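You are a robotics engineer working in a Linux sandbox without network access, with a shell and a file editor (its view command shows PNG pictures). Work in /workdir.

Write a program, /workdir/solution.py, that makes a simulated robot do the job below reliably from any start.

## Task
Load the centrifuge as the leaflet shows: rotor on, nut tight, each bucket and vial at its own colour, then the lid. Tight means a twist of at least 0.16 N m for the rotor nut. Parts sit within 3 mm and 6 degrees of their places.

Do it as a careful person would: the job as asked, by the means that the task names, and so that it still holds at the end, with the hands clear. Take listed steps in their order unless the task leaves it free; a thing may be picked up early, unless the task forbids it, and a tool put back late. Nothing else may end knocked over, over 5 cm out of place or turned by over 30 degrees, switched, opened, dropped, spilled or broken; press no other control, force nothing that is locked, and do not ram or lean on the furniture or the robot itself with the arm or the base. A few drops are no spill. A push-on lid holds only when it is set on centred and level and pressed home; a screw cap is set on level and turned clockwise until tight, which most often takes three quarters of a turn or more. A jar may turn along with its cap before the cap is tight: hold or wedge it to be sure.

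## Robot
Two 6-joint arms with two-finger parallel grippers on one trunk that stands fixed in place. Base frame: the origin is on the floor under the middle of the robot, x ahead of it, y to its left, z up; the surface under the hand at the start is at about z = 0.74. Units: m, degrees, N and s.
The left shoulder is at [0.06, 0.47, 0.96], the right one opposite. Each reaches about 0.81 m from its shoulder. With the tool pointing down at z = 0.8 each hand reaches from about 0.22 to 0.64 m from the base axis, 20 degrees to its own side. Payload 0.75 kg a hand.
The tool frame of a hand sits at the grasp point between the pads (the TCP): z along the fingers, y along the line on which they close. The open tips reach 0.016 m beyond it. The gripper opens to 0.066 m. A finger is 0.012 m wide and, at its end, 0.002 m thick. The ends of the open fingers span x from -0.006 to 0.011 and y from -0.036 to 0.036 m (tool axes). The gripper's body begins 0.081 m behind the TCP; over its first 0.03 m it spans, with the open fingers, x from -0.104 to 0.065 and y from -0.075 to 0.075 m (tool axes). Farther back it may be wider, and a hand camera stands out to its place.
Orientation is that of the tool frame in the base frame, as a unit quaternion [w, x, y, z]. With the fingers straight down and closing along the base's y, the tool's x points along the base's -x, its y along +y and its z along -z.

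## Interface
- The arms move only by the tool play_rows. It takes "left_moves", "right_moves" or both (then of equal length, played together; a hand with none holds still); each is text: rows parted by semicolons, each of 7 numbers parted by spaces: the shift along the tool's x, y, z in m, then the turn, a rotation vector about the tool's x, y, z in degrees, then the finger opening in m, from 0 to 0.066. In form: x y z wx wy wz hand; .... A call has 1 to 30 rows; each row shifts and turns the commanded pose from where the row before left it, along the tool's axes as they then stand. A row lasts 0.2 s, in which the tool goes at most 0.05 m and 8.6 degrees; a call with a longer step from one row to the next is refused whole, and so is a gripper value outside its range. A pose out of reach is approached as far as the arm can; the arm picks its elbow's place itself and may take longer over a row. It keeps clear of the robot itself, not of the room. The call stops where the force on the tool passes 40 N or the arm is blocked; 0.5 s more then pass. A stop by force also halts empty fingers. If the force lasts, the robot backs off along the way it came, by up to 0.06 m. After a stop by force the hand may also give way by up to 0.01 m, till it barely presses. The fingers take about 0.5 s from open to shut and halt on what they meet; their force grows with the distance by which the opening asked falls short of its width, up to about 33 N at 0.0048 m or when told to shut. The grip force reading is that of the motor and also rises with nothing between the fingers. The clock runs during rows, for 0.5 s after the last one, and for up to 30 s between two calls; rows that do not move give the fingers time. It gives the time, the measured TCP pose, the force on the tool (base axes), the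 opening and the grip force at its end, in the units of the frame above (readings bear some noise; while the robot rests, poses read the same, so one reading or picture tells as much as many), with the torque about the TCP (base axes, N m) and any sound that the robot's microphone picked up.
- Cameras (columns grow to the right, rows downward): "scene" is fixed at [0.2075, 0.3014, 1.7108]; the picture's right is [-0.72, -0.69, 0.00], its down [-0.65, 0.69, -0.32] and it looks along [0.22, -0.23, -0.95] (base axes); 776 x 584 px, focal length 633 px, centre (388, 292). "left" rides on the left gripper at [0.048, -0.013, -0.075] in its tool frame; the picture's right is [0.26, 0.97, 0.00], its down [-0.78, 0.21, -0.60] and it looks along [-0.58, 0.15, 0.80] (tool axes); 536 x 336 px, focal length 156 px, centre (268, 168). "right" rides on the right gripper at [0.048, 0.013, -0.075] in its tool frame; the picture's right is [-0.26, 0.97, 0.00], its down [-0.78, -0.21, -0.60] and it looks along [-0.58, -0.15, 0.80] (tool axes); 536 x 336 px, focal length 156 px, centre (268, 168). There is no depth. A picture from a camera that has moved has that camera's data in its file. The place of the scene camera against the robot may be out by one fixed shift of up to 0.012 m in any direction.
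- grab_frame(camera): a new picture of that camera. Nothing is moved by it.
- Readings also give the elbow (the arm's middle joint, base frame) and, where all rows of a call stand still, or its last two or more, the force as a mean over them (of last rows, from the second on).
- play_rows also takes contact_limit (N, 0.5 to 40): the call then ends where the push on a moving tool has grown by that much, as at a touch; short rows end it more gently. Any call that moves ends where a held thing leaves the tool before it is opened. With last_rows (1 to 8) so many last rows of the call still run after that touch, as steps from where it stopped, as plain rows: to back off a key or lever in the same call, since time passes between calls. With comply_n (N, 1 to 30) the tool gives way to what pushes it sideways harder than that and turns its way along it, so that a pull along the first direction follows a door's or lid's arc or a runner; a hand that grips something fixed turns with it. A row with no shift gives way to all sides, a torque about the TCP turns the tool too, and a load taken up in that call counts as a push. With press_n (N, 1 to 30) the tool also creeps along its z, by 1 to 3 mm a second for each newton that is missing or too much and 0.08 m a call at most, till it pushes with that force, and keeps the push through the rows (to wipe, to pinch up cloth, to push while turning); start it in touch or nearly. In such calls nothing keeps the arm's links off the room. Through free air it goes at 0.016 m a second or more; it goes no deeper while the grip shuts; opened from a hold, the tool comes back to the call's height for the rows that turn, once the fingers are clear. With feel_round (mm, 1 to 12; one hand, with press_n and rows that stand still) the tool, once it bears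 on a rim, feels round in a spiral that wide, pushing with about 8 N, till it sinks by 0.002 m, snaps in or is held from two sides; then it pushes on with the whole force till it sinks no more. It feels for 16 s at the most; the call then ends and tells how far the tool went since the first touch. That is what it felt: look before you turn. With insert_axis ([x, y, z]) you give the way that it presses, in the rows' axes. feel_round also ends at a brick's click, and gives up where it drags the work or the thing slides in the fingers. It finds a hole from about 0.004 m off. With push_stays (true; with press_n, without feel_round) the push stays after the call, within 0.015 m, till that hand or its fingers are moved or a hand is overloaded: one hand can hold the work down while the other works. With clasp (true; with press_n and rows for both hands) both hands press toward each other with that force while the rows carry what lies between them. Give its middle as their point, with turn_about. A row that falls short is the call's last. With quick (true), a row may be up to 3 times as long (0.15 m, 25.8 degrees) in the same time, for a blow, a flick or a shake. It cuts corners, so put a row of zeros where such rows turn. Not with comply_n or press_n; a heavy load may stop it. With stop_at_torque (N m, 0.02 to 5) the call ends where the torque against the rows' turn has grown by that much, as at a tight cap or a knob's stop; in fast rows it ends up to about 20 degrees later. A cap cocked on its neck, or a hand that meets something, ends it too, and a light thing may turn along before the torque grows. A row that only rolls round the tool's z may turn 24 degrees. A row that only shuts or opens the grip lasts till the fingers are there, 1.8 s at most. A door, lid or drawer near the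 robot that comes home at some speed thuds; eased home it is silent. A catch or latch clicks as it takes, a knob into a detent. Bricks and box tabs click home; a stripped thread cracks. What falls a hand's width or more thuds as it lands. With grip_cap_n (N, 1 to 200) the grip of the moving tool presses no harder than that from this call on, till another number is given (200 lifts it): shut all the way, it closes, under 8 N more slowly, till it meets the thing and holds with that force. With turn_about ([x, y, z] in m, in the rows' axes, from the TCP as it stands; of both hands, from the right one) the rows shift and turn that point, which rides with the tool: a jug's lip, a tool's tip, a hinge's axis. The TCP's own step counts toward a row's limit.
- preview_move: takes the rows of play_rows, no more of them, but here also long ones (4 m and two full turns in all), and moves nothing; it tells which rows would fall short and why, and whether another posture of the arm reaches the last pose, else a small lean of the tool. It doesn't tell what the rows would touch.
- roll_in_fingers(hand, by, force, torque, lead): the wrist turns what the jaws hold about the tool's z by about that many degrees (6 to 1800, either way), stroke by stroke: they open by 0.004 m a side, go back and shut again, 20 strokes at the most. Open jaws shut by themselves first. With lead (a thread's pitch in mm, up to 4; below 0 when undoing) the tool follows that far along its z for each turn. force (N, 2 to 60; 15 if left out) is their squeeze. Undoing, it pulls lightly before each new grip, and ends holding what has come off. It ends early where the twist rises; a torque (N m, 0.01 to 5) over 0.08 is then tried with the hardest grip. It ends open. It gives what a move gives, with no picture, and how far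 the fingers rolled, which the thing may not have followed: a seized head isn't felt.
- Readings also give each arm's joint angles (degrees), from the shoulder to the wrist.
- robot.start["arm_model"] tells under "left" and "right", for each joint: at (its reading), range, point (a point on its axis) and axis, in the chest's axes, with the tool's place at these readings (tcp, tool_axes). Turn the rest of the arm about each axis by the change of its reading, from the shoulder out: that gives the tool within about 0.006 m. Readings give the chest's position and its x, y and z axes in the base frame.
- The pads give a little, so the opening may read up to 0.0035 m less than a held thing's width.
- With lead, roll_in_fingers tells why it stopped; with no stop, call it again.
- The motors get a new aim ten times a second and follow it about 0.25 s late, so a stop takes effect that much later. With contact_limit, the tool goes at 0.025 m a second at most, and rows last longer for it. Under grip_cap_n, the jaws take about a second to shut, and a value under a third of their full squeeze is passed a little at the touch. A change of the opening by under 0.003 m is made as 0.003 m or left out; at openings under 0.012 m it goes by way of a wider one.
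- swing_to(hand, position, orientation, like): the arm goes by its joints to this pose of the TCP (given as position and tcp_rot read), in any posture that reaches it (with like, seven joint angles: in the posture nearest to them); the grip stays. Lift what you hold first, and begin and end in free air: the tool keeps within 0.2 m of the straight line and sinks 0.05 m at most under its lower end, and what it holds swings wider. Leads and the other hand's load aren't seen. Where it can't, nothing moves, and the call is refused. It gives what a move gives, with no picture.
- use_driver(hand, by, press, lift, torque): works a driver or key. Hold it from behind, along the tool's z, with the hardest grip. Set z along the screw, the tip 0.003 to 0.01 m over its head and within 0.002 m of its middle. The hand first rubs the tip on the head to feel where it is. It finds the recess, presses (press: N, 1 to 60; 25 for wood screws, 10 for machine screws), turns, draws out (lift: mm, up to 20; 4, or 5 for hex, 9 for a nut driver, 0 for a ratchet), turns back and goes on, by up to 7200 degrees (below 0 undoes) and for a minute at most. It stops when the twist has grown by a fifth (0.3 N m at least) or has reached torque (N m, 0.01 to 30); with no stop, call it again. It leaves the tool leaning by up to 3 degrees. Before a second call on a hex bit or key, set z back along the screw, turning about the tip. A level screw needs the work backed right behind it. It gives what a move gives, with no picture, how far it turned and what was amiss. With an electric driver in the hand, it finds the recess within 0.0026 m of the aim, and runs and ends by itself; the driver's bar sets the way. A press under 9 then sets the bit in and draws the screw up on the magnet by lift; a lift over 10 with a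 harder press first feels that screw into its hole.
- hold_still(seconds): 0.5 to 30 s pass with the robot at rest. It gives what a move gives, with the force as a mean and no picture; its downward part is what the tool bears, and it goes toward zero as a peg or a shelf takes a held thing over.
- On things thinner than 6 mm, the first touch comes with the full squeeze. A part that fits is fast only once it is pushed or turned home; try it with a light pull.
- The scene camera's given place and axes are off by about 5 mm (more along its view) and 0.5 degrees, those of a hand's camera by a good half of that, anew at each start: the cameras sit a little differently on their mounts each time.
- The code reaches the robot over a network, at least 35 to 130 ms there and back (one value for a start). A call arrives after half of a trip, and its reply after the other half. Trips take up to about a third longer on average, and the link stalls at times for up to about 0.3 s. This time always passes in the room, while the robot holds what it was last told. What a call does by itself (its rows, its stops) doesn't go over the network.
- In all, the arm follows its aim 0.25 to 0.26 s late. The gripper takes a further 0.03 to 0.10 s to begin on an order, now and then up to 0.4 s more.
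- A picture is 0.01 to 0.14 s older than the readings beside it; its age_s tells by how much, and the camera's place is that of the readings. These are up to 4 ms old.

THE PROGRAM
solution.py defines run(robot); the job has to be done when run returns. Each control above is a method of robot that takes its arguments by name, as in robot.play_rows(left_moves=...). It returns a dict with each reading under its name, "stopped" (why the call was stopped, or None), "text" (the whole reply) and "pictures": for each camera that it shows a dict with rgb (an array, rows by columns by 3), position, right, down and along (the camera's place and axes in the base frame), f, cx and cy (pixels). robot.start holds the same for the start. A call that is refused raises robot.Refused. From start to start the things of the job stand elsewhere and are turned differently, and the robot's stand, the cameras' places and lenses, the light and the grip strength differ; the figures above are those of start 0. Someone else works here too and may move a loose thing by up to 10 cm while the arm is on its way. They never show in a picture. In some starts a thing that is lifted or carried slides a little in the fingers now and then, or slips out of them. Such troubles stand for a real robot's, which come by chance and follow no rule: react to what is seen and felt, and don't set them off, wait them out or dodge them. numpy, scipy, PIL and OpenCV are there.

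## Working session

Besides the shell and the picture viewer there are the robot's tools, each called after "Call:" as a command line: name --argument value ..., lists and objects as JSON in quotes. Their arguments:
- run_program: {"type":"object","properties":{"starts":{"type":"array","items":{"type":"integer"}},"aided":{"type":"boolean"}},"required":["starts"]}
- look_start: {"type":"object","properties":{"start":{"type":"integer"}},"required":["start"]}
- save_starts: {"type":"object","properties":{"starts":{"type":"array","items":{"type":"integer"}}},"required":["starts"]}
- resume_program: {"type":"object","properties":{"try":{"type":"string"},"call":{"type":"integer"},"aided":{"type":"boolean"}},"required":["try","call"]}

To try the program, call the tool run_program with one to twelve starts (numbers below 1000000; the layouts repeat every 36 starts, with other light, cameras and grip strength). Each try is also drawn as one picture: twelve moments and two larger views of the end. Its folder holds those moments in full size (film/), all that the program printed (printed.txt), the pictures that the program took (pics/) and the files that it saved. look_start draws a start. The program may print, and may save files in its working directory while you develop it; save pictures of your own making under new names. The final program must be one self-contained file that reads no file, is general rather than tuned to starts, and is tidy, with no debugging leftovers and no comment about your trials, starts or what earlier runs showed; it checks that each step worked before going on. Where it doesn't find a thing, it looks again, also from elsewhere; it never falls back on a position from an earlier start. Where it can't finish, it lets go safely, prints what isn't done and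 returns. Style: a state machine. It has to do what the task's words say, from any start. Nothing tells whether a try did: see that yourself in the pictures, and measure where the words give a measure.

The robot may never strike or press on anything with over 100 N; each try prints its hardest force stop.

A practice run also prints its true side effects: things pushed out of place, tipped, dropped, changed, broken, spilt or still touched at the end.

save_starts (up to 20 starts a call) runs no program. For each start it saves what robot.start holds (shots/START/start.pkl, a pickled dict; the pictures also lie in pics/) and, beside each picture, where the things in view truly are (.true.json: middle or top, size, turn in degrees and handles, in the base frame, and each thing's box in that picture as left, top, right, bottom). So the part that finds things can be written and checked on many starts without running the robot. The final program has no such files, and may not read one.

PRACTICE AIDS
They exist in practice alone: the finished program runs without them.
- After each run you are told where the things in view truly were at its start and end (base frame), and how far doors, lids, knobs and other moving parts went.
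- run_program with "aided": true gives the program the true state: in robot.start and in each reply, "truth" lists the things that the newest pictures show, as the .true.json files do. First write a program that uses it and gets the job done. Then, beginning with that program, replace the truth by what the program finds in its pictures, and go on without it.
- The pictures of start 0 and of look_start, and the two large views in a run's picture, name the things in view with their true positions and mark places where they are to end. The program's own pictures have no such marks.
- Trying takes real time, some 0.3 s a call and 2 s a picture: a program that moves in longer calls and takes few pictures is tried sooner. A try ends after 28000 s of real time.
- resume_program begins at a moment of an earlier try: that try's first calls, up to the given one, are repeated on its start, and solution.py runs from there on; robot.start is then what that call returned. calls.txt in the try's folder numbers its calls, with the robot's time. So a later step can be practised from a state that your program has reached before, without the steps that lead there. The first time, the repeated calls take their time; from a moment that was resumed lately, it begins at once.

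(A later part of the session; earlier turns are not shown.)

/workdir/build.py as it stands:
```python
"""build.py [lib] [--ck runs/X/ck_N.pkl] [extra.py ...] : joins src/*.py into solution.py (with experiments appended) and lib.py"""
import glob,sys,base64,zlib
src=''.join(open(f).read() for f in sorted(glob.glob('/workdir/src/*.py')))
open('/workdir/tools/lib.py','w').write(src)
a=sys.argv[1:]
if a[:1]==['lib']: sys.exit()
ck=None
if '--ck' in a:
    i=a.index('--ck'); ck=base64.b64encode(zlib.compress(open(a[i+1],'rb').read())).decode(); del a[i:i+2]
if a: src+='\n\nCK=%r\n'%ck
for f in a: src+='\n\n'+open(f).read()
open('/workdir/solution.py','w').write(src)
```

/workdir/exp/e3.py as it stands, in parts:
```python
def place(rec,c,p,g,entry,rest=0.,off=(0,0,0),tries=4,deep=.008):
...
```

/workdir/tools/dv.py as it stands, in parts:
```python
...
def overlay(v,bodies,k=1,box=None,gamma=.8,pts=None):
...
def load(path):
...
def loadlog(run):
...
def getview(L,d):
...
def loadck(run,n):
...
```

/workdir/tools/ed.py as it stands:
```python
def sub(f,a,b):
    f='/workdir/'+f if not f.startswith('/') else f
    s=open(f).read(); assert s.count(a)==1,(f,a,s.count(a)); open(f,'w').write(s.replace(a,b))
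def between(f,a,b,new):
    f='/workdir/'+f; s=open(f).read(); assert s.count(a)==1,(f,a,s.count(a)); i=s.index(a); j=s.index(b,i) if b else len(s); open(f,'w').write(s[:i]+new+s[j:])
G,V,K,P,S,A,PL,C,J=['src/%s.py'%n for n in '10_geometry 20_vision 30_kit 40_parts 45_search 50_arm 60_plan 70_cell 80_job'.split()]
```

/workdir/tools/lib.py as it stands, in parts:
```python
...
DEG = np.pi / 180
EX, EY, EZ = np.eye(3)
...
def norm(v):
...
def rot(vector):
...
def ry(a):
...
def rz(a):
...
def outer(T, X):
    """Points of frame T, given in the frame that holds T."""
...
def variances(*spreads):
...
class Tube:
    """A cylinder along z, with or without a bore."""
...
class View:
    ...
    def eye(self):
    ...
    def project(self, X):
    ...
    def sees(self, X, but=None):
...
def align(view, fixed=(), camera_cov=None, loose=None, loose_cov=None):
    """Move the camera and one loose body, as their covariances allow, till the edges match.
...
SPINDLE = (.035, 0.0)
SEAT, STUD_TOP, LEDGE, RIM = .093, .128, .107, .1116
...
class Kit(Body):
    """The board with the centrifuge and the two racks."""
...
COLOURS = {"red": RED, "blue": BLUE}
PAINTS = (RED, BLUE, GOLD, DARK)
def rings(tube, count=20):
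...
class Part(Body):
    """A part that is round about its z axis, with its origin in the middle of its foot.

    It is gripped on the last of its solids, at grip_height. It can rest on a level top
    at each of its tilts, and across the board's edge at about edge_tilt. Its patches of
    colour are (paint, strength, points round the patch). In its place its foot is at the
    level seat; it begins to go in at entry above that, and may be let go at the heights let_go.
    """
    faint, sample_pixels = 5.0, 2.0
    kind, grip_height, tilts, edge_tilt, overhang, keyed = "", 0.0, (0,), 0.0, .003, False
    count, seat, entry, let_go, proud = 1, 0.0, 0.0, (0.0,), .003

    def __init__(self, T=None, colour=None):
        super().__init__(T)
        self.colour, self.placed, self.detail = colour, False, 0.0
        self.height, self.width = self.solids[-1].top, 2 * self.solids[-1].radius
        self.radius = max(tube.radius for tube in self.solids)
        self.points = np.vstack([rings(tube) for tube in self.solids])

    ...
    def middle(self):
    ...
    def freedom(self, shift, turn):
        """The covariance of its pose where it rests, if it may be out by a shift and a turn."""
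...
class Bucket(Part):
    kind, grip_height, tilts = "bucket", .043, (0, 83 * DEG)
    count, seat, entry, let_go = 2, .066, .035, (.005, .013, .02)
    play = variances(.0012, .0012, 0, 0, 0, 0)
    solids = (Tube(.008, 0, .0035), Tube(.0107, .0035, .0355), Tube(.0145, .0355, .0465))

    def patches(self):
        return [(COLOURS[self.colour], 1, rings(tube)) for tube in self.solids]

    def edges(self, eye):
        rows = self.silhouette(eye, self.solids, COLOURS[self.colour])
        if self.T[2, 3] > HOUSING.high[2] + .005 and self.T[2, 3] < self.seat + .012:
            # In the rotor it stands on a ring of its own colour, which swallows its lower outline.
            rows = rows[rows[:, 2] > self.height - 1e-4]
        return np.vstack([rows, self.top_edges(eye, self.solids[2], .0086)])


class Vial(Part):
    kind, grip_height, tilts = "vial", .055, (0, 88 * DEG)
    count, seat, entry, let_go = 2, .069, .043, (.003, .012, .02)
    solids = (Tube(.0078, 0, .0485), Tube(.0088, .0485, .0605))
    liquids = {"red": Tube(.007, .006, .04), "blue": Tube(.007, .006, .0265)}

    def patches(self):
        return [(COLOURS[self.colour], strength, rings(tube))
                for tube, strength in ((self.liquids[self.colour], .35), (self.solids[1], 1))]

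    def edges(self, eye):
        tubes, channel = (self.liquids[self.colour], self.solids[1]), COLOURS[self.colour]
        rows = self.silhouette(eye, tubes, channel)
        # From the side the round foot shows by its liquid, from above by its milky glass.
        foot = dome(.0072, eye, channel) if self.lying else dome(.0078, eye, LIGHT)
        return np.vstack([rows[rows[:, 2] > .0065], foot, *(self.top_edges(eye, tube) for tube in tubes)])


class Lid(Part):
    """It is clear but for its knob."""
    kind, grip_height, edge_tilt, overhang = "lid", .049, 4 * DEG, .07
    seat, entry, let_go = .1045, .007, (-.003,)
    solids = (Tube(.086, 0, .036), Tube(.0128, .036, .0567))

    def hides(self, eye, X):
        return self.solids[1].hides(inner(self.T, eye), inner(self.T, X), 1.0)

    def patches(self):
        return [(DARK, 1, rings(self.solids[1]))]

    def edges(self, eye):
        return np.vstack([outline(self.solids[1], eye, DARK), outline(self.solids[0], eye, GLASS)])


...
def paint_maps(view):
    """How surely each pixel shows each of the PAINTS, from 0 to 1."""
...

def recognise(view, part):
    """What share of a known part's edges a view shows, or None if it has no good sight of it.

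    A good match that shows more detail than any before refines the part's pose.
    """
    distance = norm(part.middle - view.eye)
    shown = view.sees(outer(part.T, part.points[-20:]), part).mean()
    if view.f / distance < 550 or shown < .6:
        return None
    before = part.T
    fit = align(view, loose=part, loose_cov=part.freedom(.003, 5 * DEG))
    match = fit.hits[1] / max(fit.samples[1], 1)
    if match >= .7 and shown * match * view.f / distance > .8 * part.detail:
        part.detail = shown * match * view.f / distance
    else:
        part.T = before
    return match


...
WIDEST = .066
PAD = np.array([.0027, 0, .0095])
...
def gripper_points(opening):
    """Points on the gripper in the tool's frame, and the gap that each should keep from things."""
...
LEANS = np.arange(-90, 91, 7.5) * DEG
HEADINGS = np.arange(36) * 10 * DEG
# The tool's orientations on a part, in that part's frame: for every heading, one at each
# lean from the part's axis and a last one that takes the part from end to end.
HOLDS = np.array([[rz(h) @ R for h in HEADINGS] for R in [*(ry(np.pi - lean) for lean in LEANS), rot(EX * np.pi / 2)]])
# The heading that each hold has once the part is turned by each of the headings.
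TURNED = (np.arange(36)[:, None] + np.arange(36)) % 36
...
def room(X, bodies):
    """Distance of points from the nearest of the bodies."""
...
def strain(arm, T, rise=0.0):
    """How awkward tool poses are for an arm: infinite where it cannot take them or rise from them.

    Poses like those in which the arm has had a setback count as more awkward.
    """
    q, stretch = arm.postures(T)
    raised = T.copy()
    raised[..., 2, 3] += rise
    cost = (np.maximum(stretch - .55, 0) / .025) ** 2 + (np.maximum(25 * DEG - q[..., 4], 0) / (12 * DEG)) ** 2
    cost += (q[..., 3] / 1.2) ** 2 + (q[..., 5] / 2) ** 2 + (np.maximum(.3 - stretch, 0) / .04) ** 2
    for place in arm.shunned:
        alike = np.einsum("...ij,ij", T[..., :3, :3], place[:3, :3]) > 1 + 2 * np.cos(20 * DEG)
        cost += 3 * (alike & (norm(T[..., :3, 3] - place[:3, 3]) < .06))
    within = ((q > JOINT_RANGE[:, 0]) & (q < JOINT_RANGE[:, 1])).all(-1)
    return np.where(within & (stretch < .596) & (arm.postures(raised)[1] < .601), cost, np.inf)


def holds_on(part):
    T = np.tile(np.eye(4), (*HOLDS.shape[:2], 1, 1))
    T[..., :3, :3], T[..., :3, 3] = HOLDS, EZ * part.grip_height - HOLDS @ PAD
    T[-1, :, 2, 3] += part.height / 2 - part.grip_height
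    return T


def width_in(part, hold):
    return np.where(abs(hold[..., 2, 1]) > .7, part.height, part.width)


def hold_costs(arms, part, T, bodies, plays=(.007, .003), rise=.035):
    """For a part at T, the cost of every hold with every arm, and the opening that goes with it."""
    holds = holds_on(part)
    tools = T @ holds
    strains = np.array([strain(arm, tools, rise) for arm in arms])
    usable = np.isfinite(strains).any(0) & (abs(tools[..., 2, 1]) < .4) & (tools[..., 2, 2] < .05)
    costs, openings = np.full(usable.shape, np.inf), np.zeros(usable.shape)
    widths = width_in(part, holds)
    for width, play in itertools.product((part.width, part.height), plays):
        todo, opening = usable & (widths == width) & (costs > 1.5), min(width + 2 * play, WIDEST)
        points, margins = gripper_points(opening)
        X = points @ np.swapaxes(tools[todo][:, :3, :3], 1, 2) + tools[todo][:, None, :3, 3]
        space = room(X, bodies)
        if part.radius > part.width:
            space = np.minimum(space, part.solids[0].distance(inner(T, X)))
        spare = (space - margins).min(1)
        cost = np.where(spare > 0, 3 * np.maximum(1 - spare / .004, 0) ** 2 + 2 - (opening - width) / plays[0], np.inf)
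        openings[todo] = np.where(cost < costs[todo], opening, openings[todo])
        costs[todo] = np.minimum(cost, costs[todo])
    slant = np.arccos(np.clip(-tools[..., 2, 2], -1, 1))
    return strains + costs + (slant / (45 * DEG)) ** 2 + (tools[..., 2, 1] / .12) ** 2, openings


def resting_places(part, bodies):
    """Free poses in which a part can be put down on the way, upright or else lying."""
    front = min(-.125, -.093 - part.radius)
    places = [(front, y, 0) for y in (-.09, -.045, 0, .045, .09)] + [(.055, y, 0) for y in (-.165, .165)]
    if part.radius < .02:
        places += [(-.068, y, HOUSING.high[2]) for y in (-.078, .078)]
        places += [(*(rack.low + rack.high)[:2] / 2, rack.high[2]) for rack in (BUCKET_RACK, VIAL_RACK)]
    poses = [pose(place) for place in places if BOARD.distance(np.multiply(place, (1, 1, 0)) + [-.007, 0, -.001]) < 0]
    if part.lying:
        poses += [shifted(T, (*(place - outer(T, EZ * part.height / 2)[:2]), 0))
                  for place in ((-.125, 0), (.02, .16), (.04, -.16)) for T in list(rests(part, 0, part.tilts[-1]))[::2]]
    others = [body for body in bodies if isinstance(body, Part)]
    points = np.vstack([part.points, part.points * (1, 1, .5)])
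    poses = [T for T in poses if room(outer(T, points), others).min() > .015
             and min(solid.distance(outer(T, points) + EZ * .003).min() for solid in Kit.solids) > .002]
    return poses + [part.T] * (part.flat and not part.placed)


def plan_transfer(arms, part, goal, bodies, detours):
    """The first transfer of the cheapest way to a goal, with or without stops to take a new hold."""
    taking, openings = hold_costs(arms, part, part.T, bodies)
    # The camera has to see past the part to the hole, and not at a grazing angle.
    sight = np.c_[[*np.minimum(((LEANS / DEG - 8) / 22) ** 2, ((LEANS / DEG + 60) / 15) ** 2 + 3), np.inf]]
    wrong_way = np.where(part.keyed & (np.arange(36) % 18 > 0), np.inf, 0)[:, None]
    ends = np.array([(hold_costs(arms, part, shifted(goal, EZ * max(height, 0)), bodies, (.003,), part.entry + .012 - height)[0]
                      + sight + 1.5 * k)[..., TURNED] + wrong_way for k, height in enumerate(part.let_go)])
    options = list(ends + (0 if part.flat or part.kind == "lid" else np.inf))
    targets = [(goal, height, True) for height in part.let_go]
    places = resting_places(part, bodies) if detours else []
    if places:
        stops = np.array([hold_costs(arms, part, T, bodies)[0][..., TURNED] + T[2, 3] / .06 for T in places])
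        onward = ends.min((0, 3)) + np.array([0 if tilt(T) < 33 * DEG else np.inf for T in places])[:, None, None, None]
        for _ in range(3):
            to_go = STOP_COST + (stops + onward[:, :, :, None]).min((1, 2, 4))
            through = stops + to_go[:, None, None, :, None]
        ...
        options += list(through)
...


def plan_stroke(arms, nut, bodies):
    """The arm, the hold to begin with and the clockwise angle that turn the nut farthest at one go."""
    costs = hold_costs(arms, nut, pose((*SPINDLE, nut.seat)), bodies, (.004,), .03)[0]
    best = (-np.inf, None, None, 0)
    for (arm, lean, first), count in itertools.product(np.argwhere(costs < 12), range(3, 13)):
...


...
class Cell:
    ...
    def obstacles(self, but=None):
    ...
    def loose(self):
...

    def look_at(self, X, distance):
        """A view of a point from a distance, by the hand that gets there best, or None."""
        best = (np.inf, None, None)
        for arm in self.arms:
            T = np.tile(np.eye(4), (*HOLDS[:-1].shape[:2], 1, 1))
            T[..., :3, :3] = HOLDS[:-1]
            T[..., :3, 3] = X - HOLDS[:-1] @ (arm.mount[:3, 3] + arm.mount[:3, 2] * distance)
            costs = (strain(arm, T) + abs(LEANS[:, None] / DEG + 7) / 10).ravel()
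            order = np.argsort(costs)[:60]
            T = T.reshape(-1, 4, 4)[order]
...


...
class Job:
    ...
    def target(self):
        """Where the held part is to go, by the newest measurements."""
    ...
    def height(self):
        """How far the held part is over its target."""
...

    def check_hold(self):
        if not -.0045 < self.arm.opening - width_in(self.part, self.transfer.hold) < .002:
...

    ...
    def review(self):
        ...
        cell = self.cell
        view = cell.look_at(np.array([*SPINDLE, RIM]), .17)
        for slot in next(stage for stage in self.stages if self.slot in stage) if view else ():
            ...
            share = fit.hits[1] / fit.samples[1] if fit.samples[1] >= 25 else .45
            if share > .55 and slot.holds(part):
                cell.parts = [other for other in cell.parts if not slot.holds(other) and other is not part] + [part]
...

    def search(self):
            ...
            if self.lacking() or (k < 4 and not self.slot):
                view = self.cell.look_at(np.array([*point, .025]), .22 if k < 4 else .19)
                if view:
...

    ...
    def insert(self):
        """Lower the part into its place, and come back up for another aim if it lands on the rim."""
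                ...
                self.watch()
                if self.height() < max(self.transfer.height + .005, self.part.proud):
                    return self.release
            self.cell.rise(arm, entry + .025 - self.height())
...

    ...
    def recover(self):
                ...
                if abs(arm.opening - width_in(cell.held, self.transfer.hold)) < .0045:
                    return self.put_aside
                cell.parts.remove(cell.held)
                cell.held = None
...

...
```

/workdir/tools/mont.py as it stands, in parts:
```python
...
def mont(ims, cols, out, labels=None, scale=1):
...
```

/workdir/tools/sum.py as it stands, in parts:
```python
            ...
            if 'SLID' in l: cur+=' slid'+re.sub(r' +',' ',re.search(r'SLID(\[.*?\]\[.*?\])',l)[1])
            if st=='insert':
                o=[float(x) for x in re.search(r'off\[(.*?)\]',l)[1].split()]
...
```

View /workdir/view/a.png

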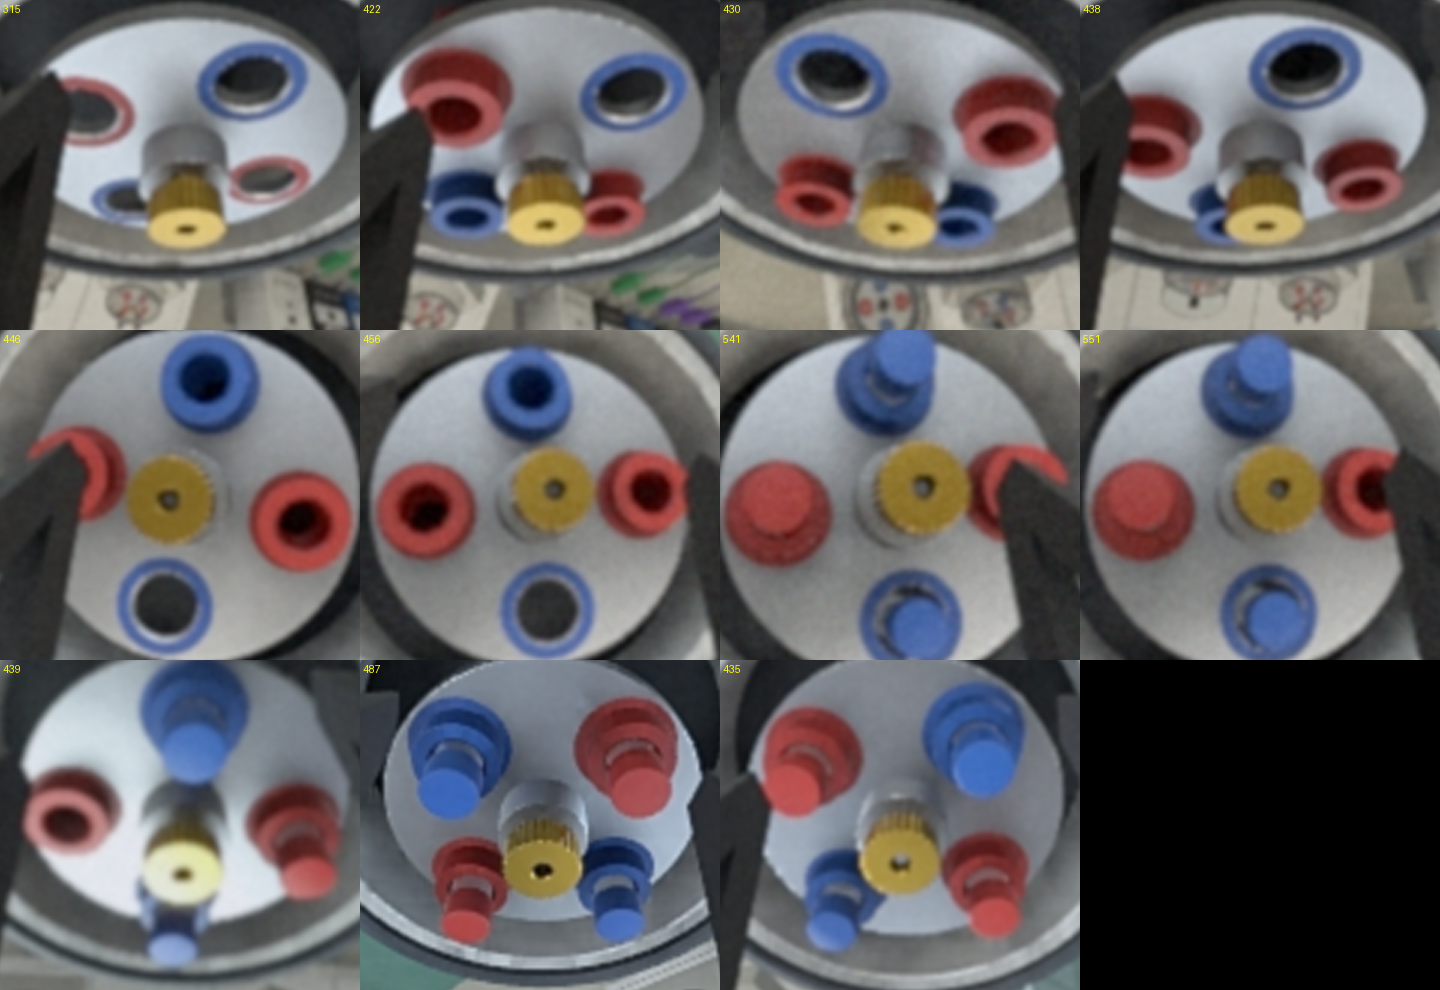

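```bash
cd /workdir/tools && cat > /tmp/t1.py <<'E'
import sys; sys.path.insert(0,'/workdir/tools')
from dv import *
for run,n,kind in (('025_start178',414,'bucket'),('025_start163',399,'vial')):
    j=loadck(run,n); c=j.cell
    for a in c.arms: a.shunned=[]
    p=[x for x in c.loose() if x.kind==kind][0]; print(p,p.middle.round(4)*1000,p.T[:3,2].round(2),'feeder',c.feeder and (c.feeder.low*1000,c.feeder.high*1000))
    holds=holds_on(p); tools=p.T@holds; st=np.array([strain(a,tools,.035) for a in c.arms]).min(0)
    us=np.isfinite(st)&(abs(tools[...,2,1])<.4)&(tools[...,2,2]<.05); res=[]
    for l,h in np.argwhere(us):
        T=tools[l,h]; w=width_in(p,holds[l,h]); pts,m=gripper_points(min(w+.006,WIDEST)); X=outer(T,pts)
        sp=[(room(X,[b])-m) for b in c.obstacles(p)]; k=np.argmin([s.min() for s in sp]); i=np.argmin(sp[k])
        res.append((sp[k].min(),l,h,k,pts[i],X[i],st[l,h],T[:3,2]))
    for r in sorted(res,key=lambda r:-r[0])[:8]: print('%.1f'%(r[0]*1000),'lean',(LEANS[r[1]]/DEG if r[1]<len(LEANS) else 'end'),r[2]*10,'body',r[3],r[4]*1000,r[5]*1000,'%.1f'%r[6],r[7])
L=loadlog('025_start178'); V={d['n']:d for d in load('/workdir/runs/025_start178/views.pkl')}
ims=[]
for n in sorted(V)[:6]:
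    v,bs=getview(L,V[n]); u=v.project(np.array([-.044,-.339,0]))
    if (u>0).all() and (u<v.size).all(): ims.append(overlay(v,[],4,(u[0]-70,u[1]-60,u[0]+70,u[1]+60)))
mont(ims,3,'/workdir/view/a.png',list(range(len(ims))))
E
python /tmp/t1.py
```

```text
blue bucket [ -43.  -339.4    0.9] [ 0.25 -0.97  0.07] feeder (array([ -15.3 , -496.85, -100.  ]), array([ 139.7 , -353.85,   66.  ]))
1.8 lean end 110 body 1 [ -2.1  -28.95  15.5 ] [ -52.58 -312.58   -8.25] 3.0 [ 0.35  0.03 -0.94]
1.3 lean end 130 body 1 [ -2.1  -28.95  15.5 ] [ -50.02 -311.94   -8.65] 5.9 [ 0.63  0.11 -0.76]
-5.6 lean -90.0 200 body 1 [ 26.5 -45.5 -38. ] [  -7.36 -370.88   63.89] 1.5 [ 0.35  0.03 -0.94]
-7.3 lean 90.0 20 body 1 [-18.5  39.1 -30. ] [ -11.03 -369.83   54.03] 1.9 [ 0.35  0.03 -0.94]
-8.5 lean -82.5 200 body 1 [ 26.5 -45.5 -38. ] [  -4.63 -376.58   61.  ] 1.9 [ 0.31  0.15 -0.94]
-9.6 lean 82.5 20 body 1 [-18.5  39.1 -30. ] [  -8.7  -374.55   51.45] 1.2 [ 0.31  0.15 -0.94]
-11.2 lean -90.0 190 body 1 [ 26.5 -45.5 -38. ] [   2.46 -368.7    58.38] 0.5 [ 0.18 -0.02 -0.98]
-12.2 lean -75.0 200 body 1 [ 26.5 -45.5 -38. ] [  -1.77 -381.77   57.36] 2.1 [ 0.27  0.27 -0.92]
red vial [-49.9 109.1  10. ] [1. 0. 0.] feeder (array([ -12.42, -465.97, -100.  ]), array([ 142.58, -322.97,   66.  ]))
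-0.4 lean end 70 body 0 [-18.5 -37.5 -30. ] [-87.59 102.56  54.2 ] 0.2 [ 0.01 -0.34 -0.94]
-0.5 lean end 60 body 0 [ 14.68 -50.03 -19.  ] [-100.08  133.56   28.46] 0.7 [ 0.01 -0.5  -0.87]
-4.9 lean end 50 body 0 [ 14.68 -36.41 -19.  ] [-86.45 136.47  23.96] 1.9 [ 0.01 -0.64 -0.77]
-5.4 lean end 80 body 0 [-18.5 -37.5 -30. ] [-87.56  94.96  52.41] 0.1 [ 0.01 -0.17 -0.98]
-9.3 lean end 40 body 0 [ 67. -24. -69.] [-74.17 210.47  11.08] 3.5 [ 0.01 -0.77 -0.64]
-10.3 lean end 90 body 0 [-25.  61. -60.] [10.84 81.54 79.81] 0.1 [ 0. -0. -1.]
-10.5 lean 90.0 340 body 0 [ 14.68 -28.83 -19.  ] [-37.25  91.76  46.72] 0.2 [ 0.01 -0.34 -0.94]
-10.5 lean -90.0 160 body 0 [-14.54  28.83 -19.  ] [-42.51  91.75  46.69] 1.5 [ 0.01 -0.34 -0.94]
```

View /workdir/view/a.png

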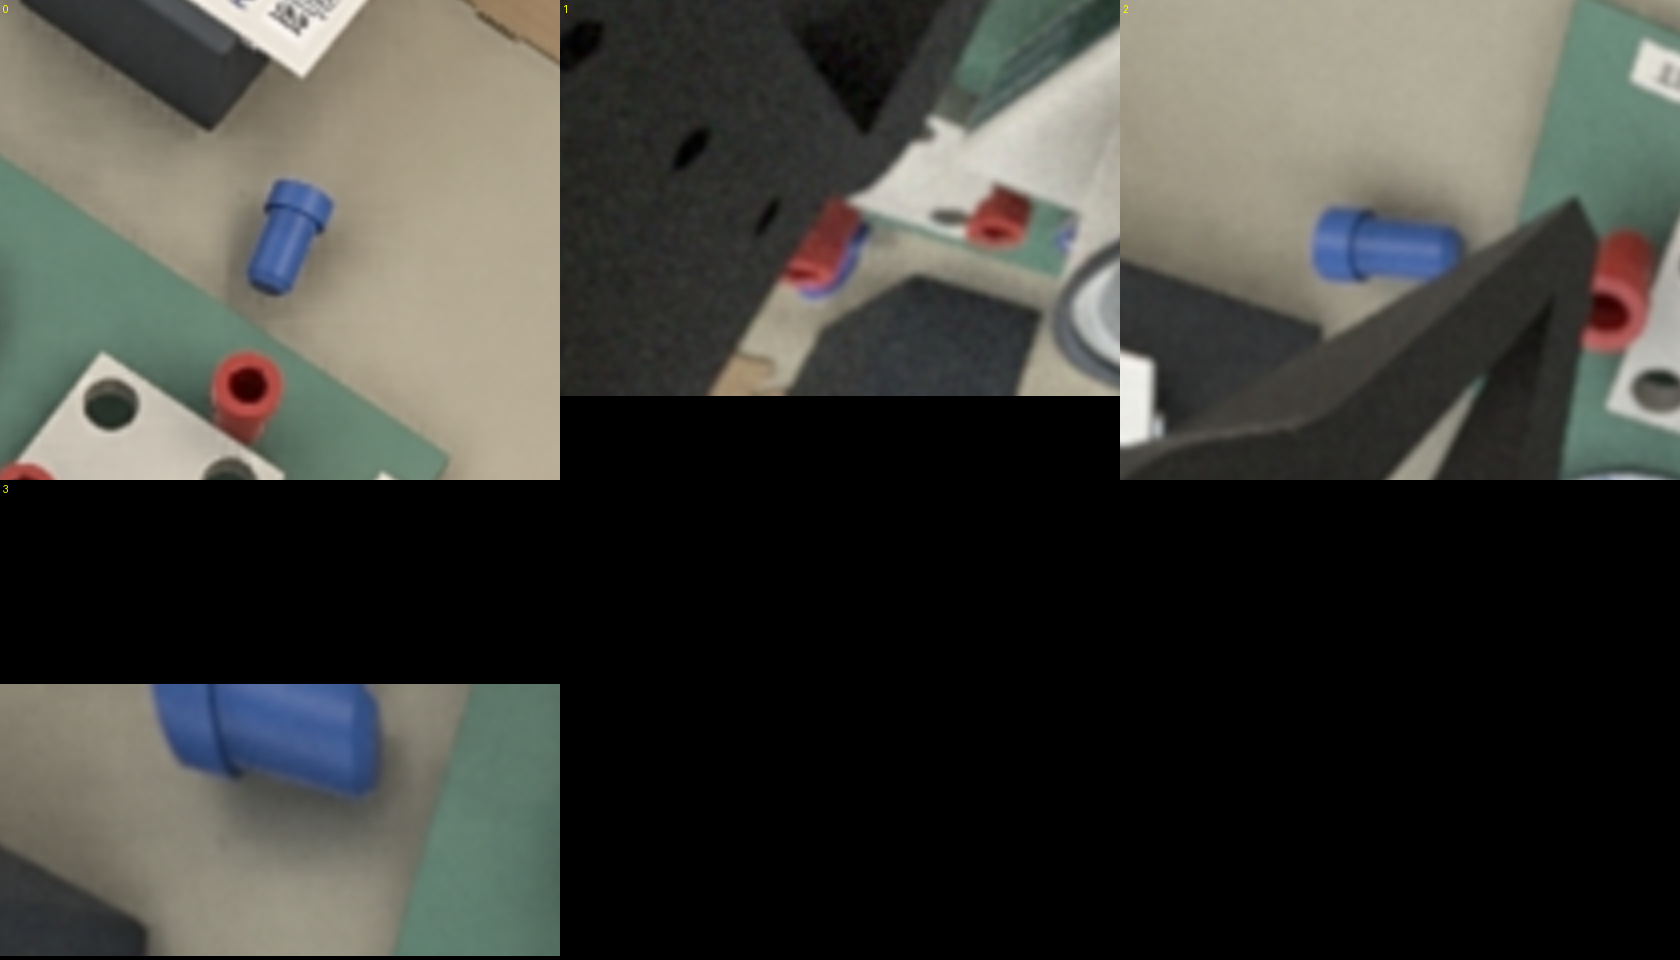

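```bash
cd /workdir/tools && cat > /tmp/t1.py <<'E'
import sys; sys.path.insert(0,'/workdir/tools')
from dv import *
j=loadck('025_start178',414); c=j.cell
for a in c.arms: a.shunned=[]
p=[x for x in c.loose() if x.kind=='bucket'][0]; B=c.obstacles(p)
tk,op=hold_costs(c.arms,p,p.T,B); print(np.argwhere(np.isfinite(tk)),tk[np.isfinite(tk)])
for T in resting_places(p,B):
    s=hold_costs(c.arms,p,T,B)[0]; print(T[:3,3]*1000,T[:3,2],s[:,-1].min(1),s[:,:-1].min((1,2)))
g=plan_transfer(c.arms,p,[s for s in j.stages[2] if not s.part][0].T,B,True); print(g.cost)
E
python /tmp/t1.py
```

```text
[[ 1 25 11]
 [ 1 25 13]] [4.68 8.64]
[-125.  -90.    0.] [0. 0. 1.] [inf inf] [0.46 0.  ]
[-125.  -45.    0.] [0. 0. 1.] [inf inf] [0.25 0.01]
[-125.    0.    0.] [0. 0. 1.] [inf inf] [0.05 0.03]
[-125.   45.    0.] [0. 0. 1.] [inf inf] [0.01 0.12]
[-125.   90.    0.] [0. 0. 1.] [inf inf] [0.  0.3]
[  55. -165.    0.] [0. 0. 1.] [inf inf] [ inf 0.11]
[-68. -78.  55.] [0. 0. 1.] [inf inf] [0.98 0.  ]
[-68.  78.  55.] [0. 0. 1.] [inf inf] [0.03 0.78]
[ -60.35 -193.     18.7 ] [0. 0. 1.] [inf inf] [inf  0.]
inf
```

```bash
cd /workdir/tools && python - <<'E'
from ed import *
between(PL,"# The tool's orientations on a part","# The heading that each hold","""# The tool's orientations on a part, in that part's frame, for every heading: one on its head at
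# each lean from its axis, then two across its body and a last one that takes it from end to end.
HOLDS = np.array([[rz(h) @ R for h in HEADINGS]
                  for R in [*(ry(np.pi - lean) for lean in [*LEANS, LEANS[0], LEANS[-1]]), rot(EX * np.pi / 2)]])
ON_HEAD = slice(len(LEANS))
""")
between(PL,"def holds_on(part):","def hold_costs","""def holds_on(part):
    heights = [part.grip_height] * len(LEANS) + [.35 * part.height] * 2 + [.5 * part.height]
    T = np.tile(np.eye(4), (*HOLDS.shape[:2], 1, 1))
    T[..., :3, :3], T[..., :3, 3] = HOLDS, np.outer(heights, EZ)[:, None] - HOLDS @ PAD
    return T


def width_in(part, hold):
    body, head = part.solids[-2:]
    across = 2 * np.where(hold[..., 2, :] @ np.r_[PAD, 1] < head.bottom, body.radius, head.radius)
    return np.where(abs(hold[..., 2, 1]) > .7, part.height, across)


""")
sub(PL,"""    usable = np.isfinite(strains).any(0) & (abs(tools[..., 2, 1]) < .4) & (tools[..., 2, 2] < .05)
    costs, openings = np.full(usable.shape, np.inf), np.zeros(usable.shape)
    widths = width_in(part, holds)
    for width, play in itertools.product((part.width, part.height), plays):
""","""    widths = width_in(part, holds)
    usable = np.isfinite(strains).any(0) & (abs(tools[..., 2, 1]) < .4) & (tools[..., 2, 2] < .05) & (widths < WIDEST)
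    costs, openings = np.full(usable.shape, np.inf), np.zeros(usable.shape)
    for width, play in itertools.product(np.unique(widths), plays):
""")
sub(PL,"""        spare = (space - margins).min(1)
        cost = np.where(spare > 0, 3 * np.maximum(1 - spare / .004, 0) ** 2 + 2 - (opening - width) / plays[0], np.inf)
""","""        spare = (space - margins).min(1)
        cost = 3 * np.maximum(1 - spare / .004, 0) ** 2 + 15 * (spare < 0) + 2 - (opening - width) / plays[0]
        cost[(space < .3 * margins).any(1)] = np.inf
""")
sub(PL,"""    slant = np.arccos(np.clip(-tools[..., 2, 2], -1, 1))
""","""    costs[len(LEANS):] += 3
    slant = np.arccos(np.clip(-tools[..., 2, 2], -1, 1))
""")
sub(PL,"outer(T, points) + EZ * .003).min() for solid in Kit.solids) > .002]","outer(T, points) + EZ * .006).min() for solid in Kit.solids) > .002]")
sub(PL,"((LEANS / DEG + 60) / 15) ** 2 + 3), np.inf]]","((LEANS / DEG + 60) / 15) ** 2 + 3), *[np.inf] * 3]]")
sub(PL,"bodies, (.004,), .03)[0]\n","bodies, (.004,), .03)[0][:, ON_HEAD]\n")
sub(PL,"""    cost += (q[..., 3] / 1.2) ** 2 + (q[..., 5] / 2) ** 2 + (np.maximum(.3 - stretch, 0) / .04) ** 2
""","""    cost += (np.maximum(stretch - .588, 0) / .005) ** 2 + (np.maximum(.3 - stretch, 0) / .04) ** 2
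    cost += (q[..., 3] / 1.2) ** 2 + (q[..., 5] / 2) ** 2
""")
sub(C,"""    def look_at(self, X, distance):
        \"\"\"A view of a point from a distance, by the hand that gets there best, or None.\"\"\"
        best = (np.inf, None, None)
        for arm in self.arms:
            T = np.tile(np.eye(4), (*HOLDS[:-1].shape[:2], 1, 1))
            T[..., :3, :3] = HOLDS[:-1]
            T[..., :3, 3] = X - HOLDS[:-1] @ (arm.mount[:3, 3] + arm.mount[:3, 2] * distance)
            costs = (strain(arm, T) + abs(LEANS[:, None] / DEG + 7) / 10).ravel()
""","""    def look_at(self, X, distance, lean):
        \"\"\"A view of a point from a distance, by the hand that gets there best at about a lean, or None.\"\"\"
        best = (np.inf, None, None)
        for arm in self.arms:
            T = np.tile(np.eye(4), (len(LEANS), len(HEADINGS), 1, 1))
            T[..., :3, :3] = HOLDS[ON_HEAD]
            T[..., :3, 3] = X - HOLDS[ON_HEAD] @ (arm.mount[:3, 3] + arm.mount[:3, 2] * distance)
            costs = (strain(arm, T) + abs(LEANS[:, None] - lean) / (10 * DEG)).ravel()
""")
sub(J,"np.array([*point, .025]), .22 if k < 4 else .19)","np.array([*point, .025]), .22 if k < 4 else .19, -7 * DEG)")
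sub(J,"view = cell.look_at(np.array([*SPINDLE, RIM]), .17)","view = cell.look_at(np.array([*SPINDLE, RIM]), .19, 20 * DEG)")
sub(J,"            if share > .55 and slot.holds(part):","            if share > .55 and slot.holds(part) and (not part.colour or colour_shown(view, part) > .85):")
sub(S,"def recognise(view, part):","""def colour_shown(view, part):
    \"\"\"What share of a coloured part's top shows its colour in a view.\"\"\"
    X = outer(part.T, rings(Tube(.38 * part.width, part.height, part.height)))
    x, y = np.rint(view.project(X[view.sees(X, part)])).astype(int).T
    return (paint_maps(view)[y, x, PAINTS.index(COLOURS[part.colour])] > .3).sum() / max(len(x), 10)


def recognise(view, part):""")
sub(J,"""                if self.height() < max(self.transfer.height + .005, self.part.proud):
""","""                if self.height() < self.part.deep:
""")
sub(J,"""                    return self.put_aside
""","""                    return self.release if self.engaged() else self.put_aside
""")
sub(J,"""    def check_hold(self):""","""    def engaged(self):
        \"\"\"Whether the held part is already some way into its place.\"\"\"
        off = (self.arm.tool @ self.cell.in_hand - self.target())[:3, 3]
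        return self.transfer.final and norm(off[:2]) < .005 and off[2] < self.part.deep

    def check_hold(self):""")
sub(P,"""    level seat; it begins to go in at entry above that, and may be let go at the heights let_go.
""","""    level seat, or up to proud above it. It begins to go in at entry above the seat, is best
    let go at one of the heights let_go, and slides home by itself from as high as deep.
""")
sub(P,"count, seat, entry, let_go, proud = 1, 0.0, 0.0, (0.0,), .003","count, seat, entry, let_go, deep, proud = 1, 0.0, 0.0, (0.0,), .009, .003")
sub(P,"count, seat, entry, let_go = 2, .066, .035, (.005, .013, .02)","count, seat, entry, let_go, deep = 2, .066, .035, (.005, .013, .02), .025")
sub(P,"count, seat, entry, let_go = 2, .069, .043, (.003, .012, .02)","count, seat, entry, let_go, deep = 2, .069, .043, (.003, .012, .02), .025")
sub(P,"seat, entry, let_go = .1045, .007, (-.003,)","seat, entry, let_go, deep = .1045, .007, (-.003,), .003")
E
cd .. && python build.py lib && cd tools && cat > /tmp/t1.py <<'E'
import sys; sys.path.insert(0,'/workdir/tools')
from dv import *
for run,n,kind,st in (('025_start178',414,'bucket',2),('025_start163',399,'vial',3),('023_start3',391,'vial',3)):
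    j=loadck(run,n); c=j.cell
    for a in c.arms: a.shunned=[]
    p=[x for x in c.loose() if x.kind==kind][0]; B=c.obstacles(p)
    for it in range(5):
        t=time.time(); g=plan_transfer(c.arms,p,[s for s in j.stages[st] if not s.part][0].T,B,True); print('%.1f'%g.cost,g.arm.side,'lean %.0f'%(np.arcsin(-g.hold[2,0])/DEG),width_in(p,g.hold),g.opening,g.target[:3,3]*1000,g.target[:3,2],g.final,'%.0fs'%(time.time()-t))
        p.T=g.target
        if g.final: break
# colour test in the review views
L=loadlog('025_start178'); V={d['n']:d for d in load('/workdir/runs/025_start178/views.pkl')}
j=loadck('025_start178',414)
for n in (315,422,430,438,446,456):
    v,bs=getview(L,V[n]); out=[]
    for s in j.stages[2]:
        p=Bucket(s.T,s.colour); v.blockers=[b for b in v.blockers if not isinstance(b,Bucket)]
        f=align(v,loose=p,loose_cov=p.freedom(.0012,3*DEG)+variances(0,0,.001,0,0,0)); out.append('%d/%d %.2f'%(f.hits[1],f.samples[1],colour_shown(v,p)))
    print(n,out)
E
python /tmp/t1.py
```

```text
27.0 right lean 90 0.0214 0.0274 [-68. -78.  55.] [0. 0. 1.] False 5s
1.4 right lean 23 0.029 0.043000000000000003 [-5.32  2.04 66.  ] [0. 0. 1.] True 5s
43.8 left lean -0 0.0605 0.066 [ -1.38 138.62   7.8 ] [0.71 0.71 0.03] False 8s
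9.0 left lean 45 0.0176 0.0316 [-125.  -90.    0.] [0. 0. 1.] False 8s
0.1 right lean 7 0.0176 0.0316 [ 32.13 -40.25  69.  ] [0. 0. 1.] True 7s
13.3 left lean -90 0.0176 0.0316 [-68. -78.  55.] [0. 0. 1.] False 6s
0.3 left lean 15 0.0176 0.0316 [34.6  39.75 69.  ] [0. 0. 1.] True 6s
315 ['3/38 0.06', '6/63 0.15', '9/45 0.00', '8/39 0.18']
422 ['44/46 1.00', '10/63 0.30', '36/40 1.00', '48/51 1.00']
430 ['35/40 0.88', '7/66 0.25', '54/57 1.00', '38/47 1.00']
438 ['19/21 0.90', '14/67 0.20', '47/48 1.00', '37/37 1.00']
446 ['62/69 1.00', '35/67 0.65', '22/24 1.00', '61/73 1.00']
456 ['57/62 1.00', '39/66 0.55', '58/70 1.00', '41/52 1.00']
```

```bash
cd /workdir && sed -i "s/            if st=='insert':/            if st=='insert' and 'off[' in l:/" tools/sum.py && python build.py exp/harness.py && cat > tools/brief.sh <<'E'
#!/bin/bash
# brief.sh 026 : setbacks and oddities of a batch
cd /workdir/tools
for r in $(ls ../runs | grep "^$1"); do python sum.py $r | grep -E '^#|!!|TIGHTEN|END|CUT|Error| \[.*\]  ?\+|look2' | sed 's/slid\[[^]]*\]\[[^]]*\]/s/g; s/stopped in row . (.* hand): //' | cut -c1-${2:-230}; done
E
chmod +x tools/brief.sh
```

```text
(no output)
```

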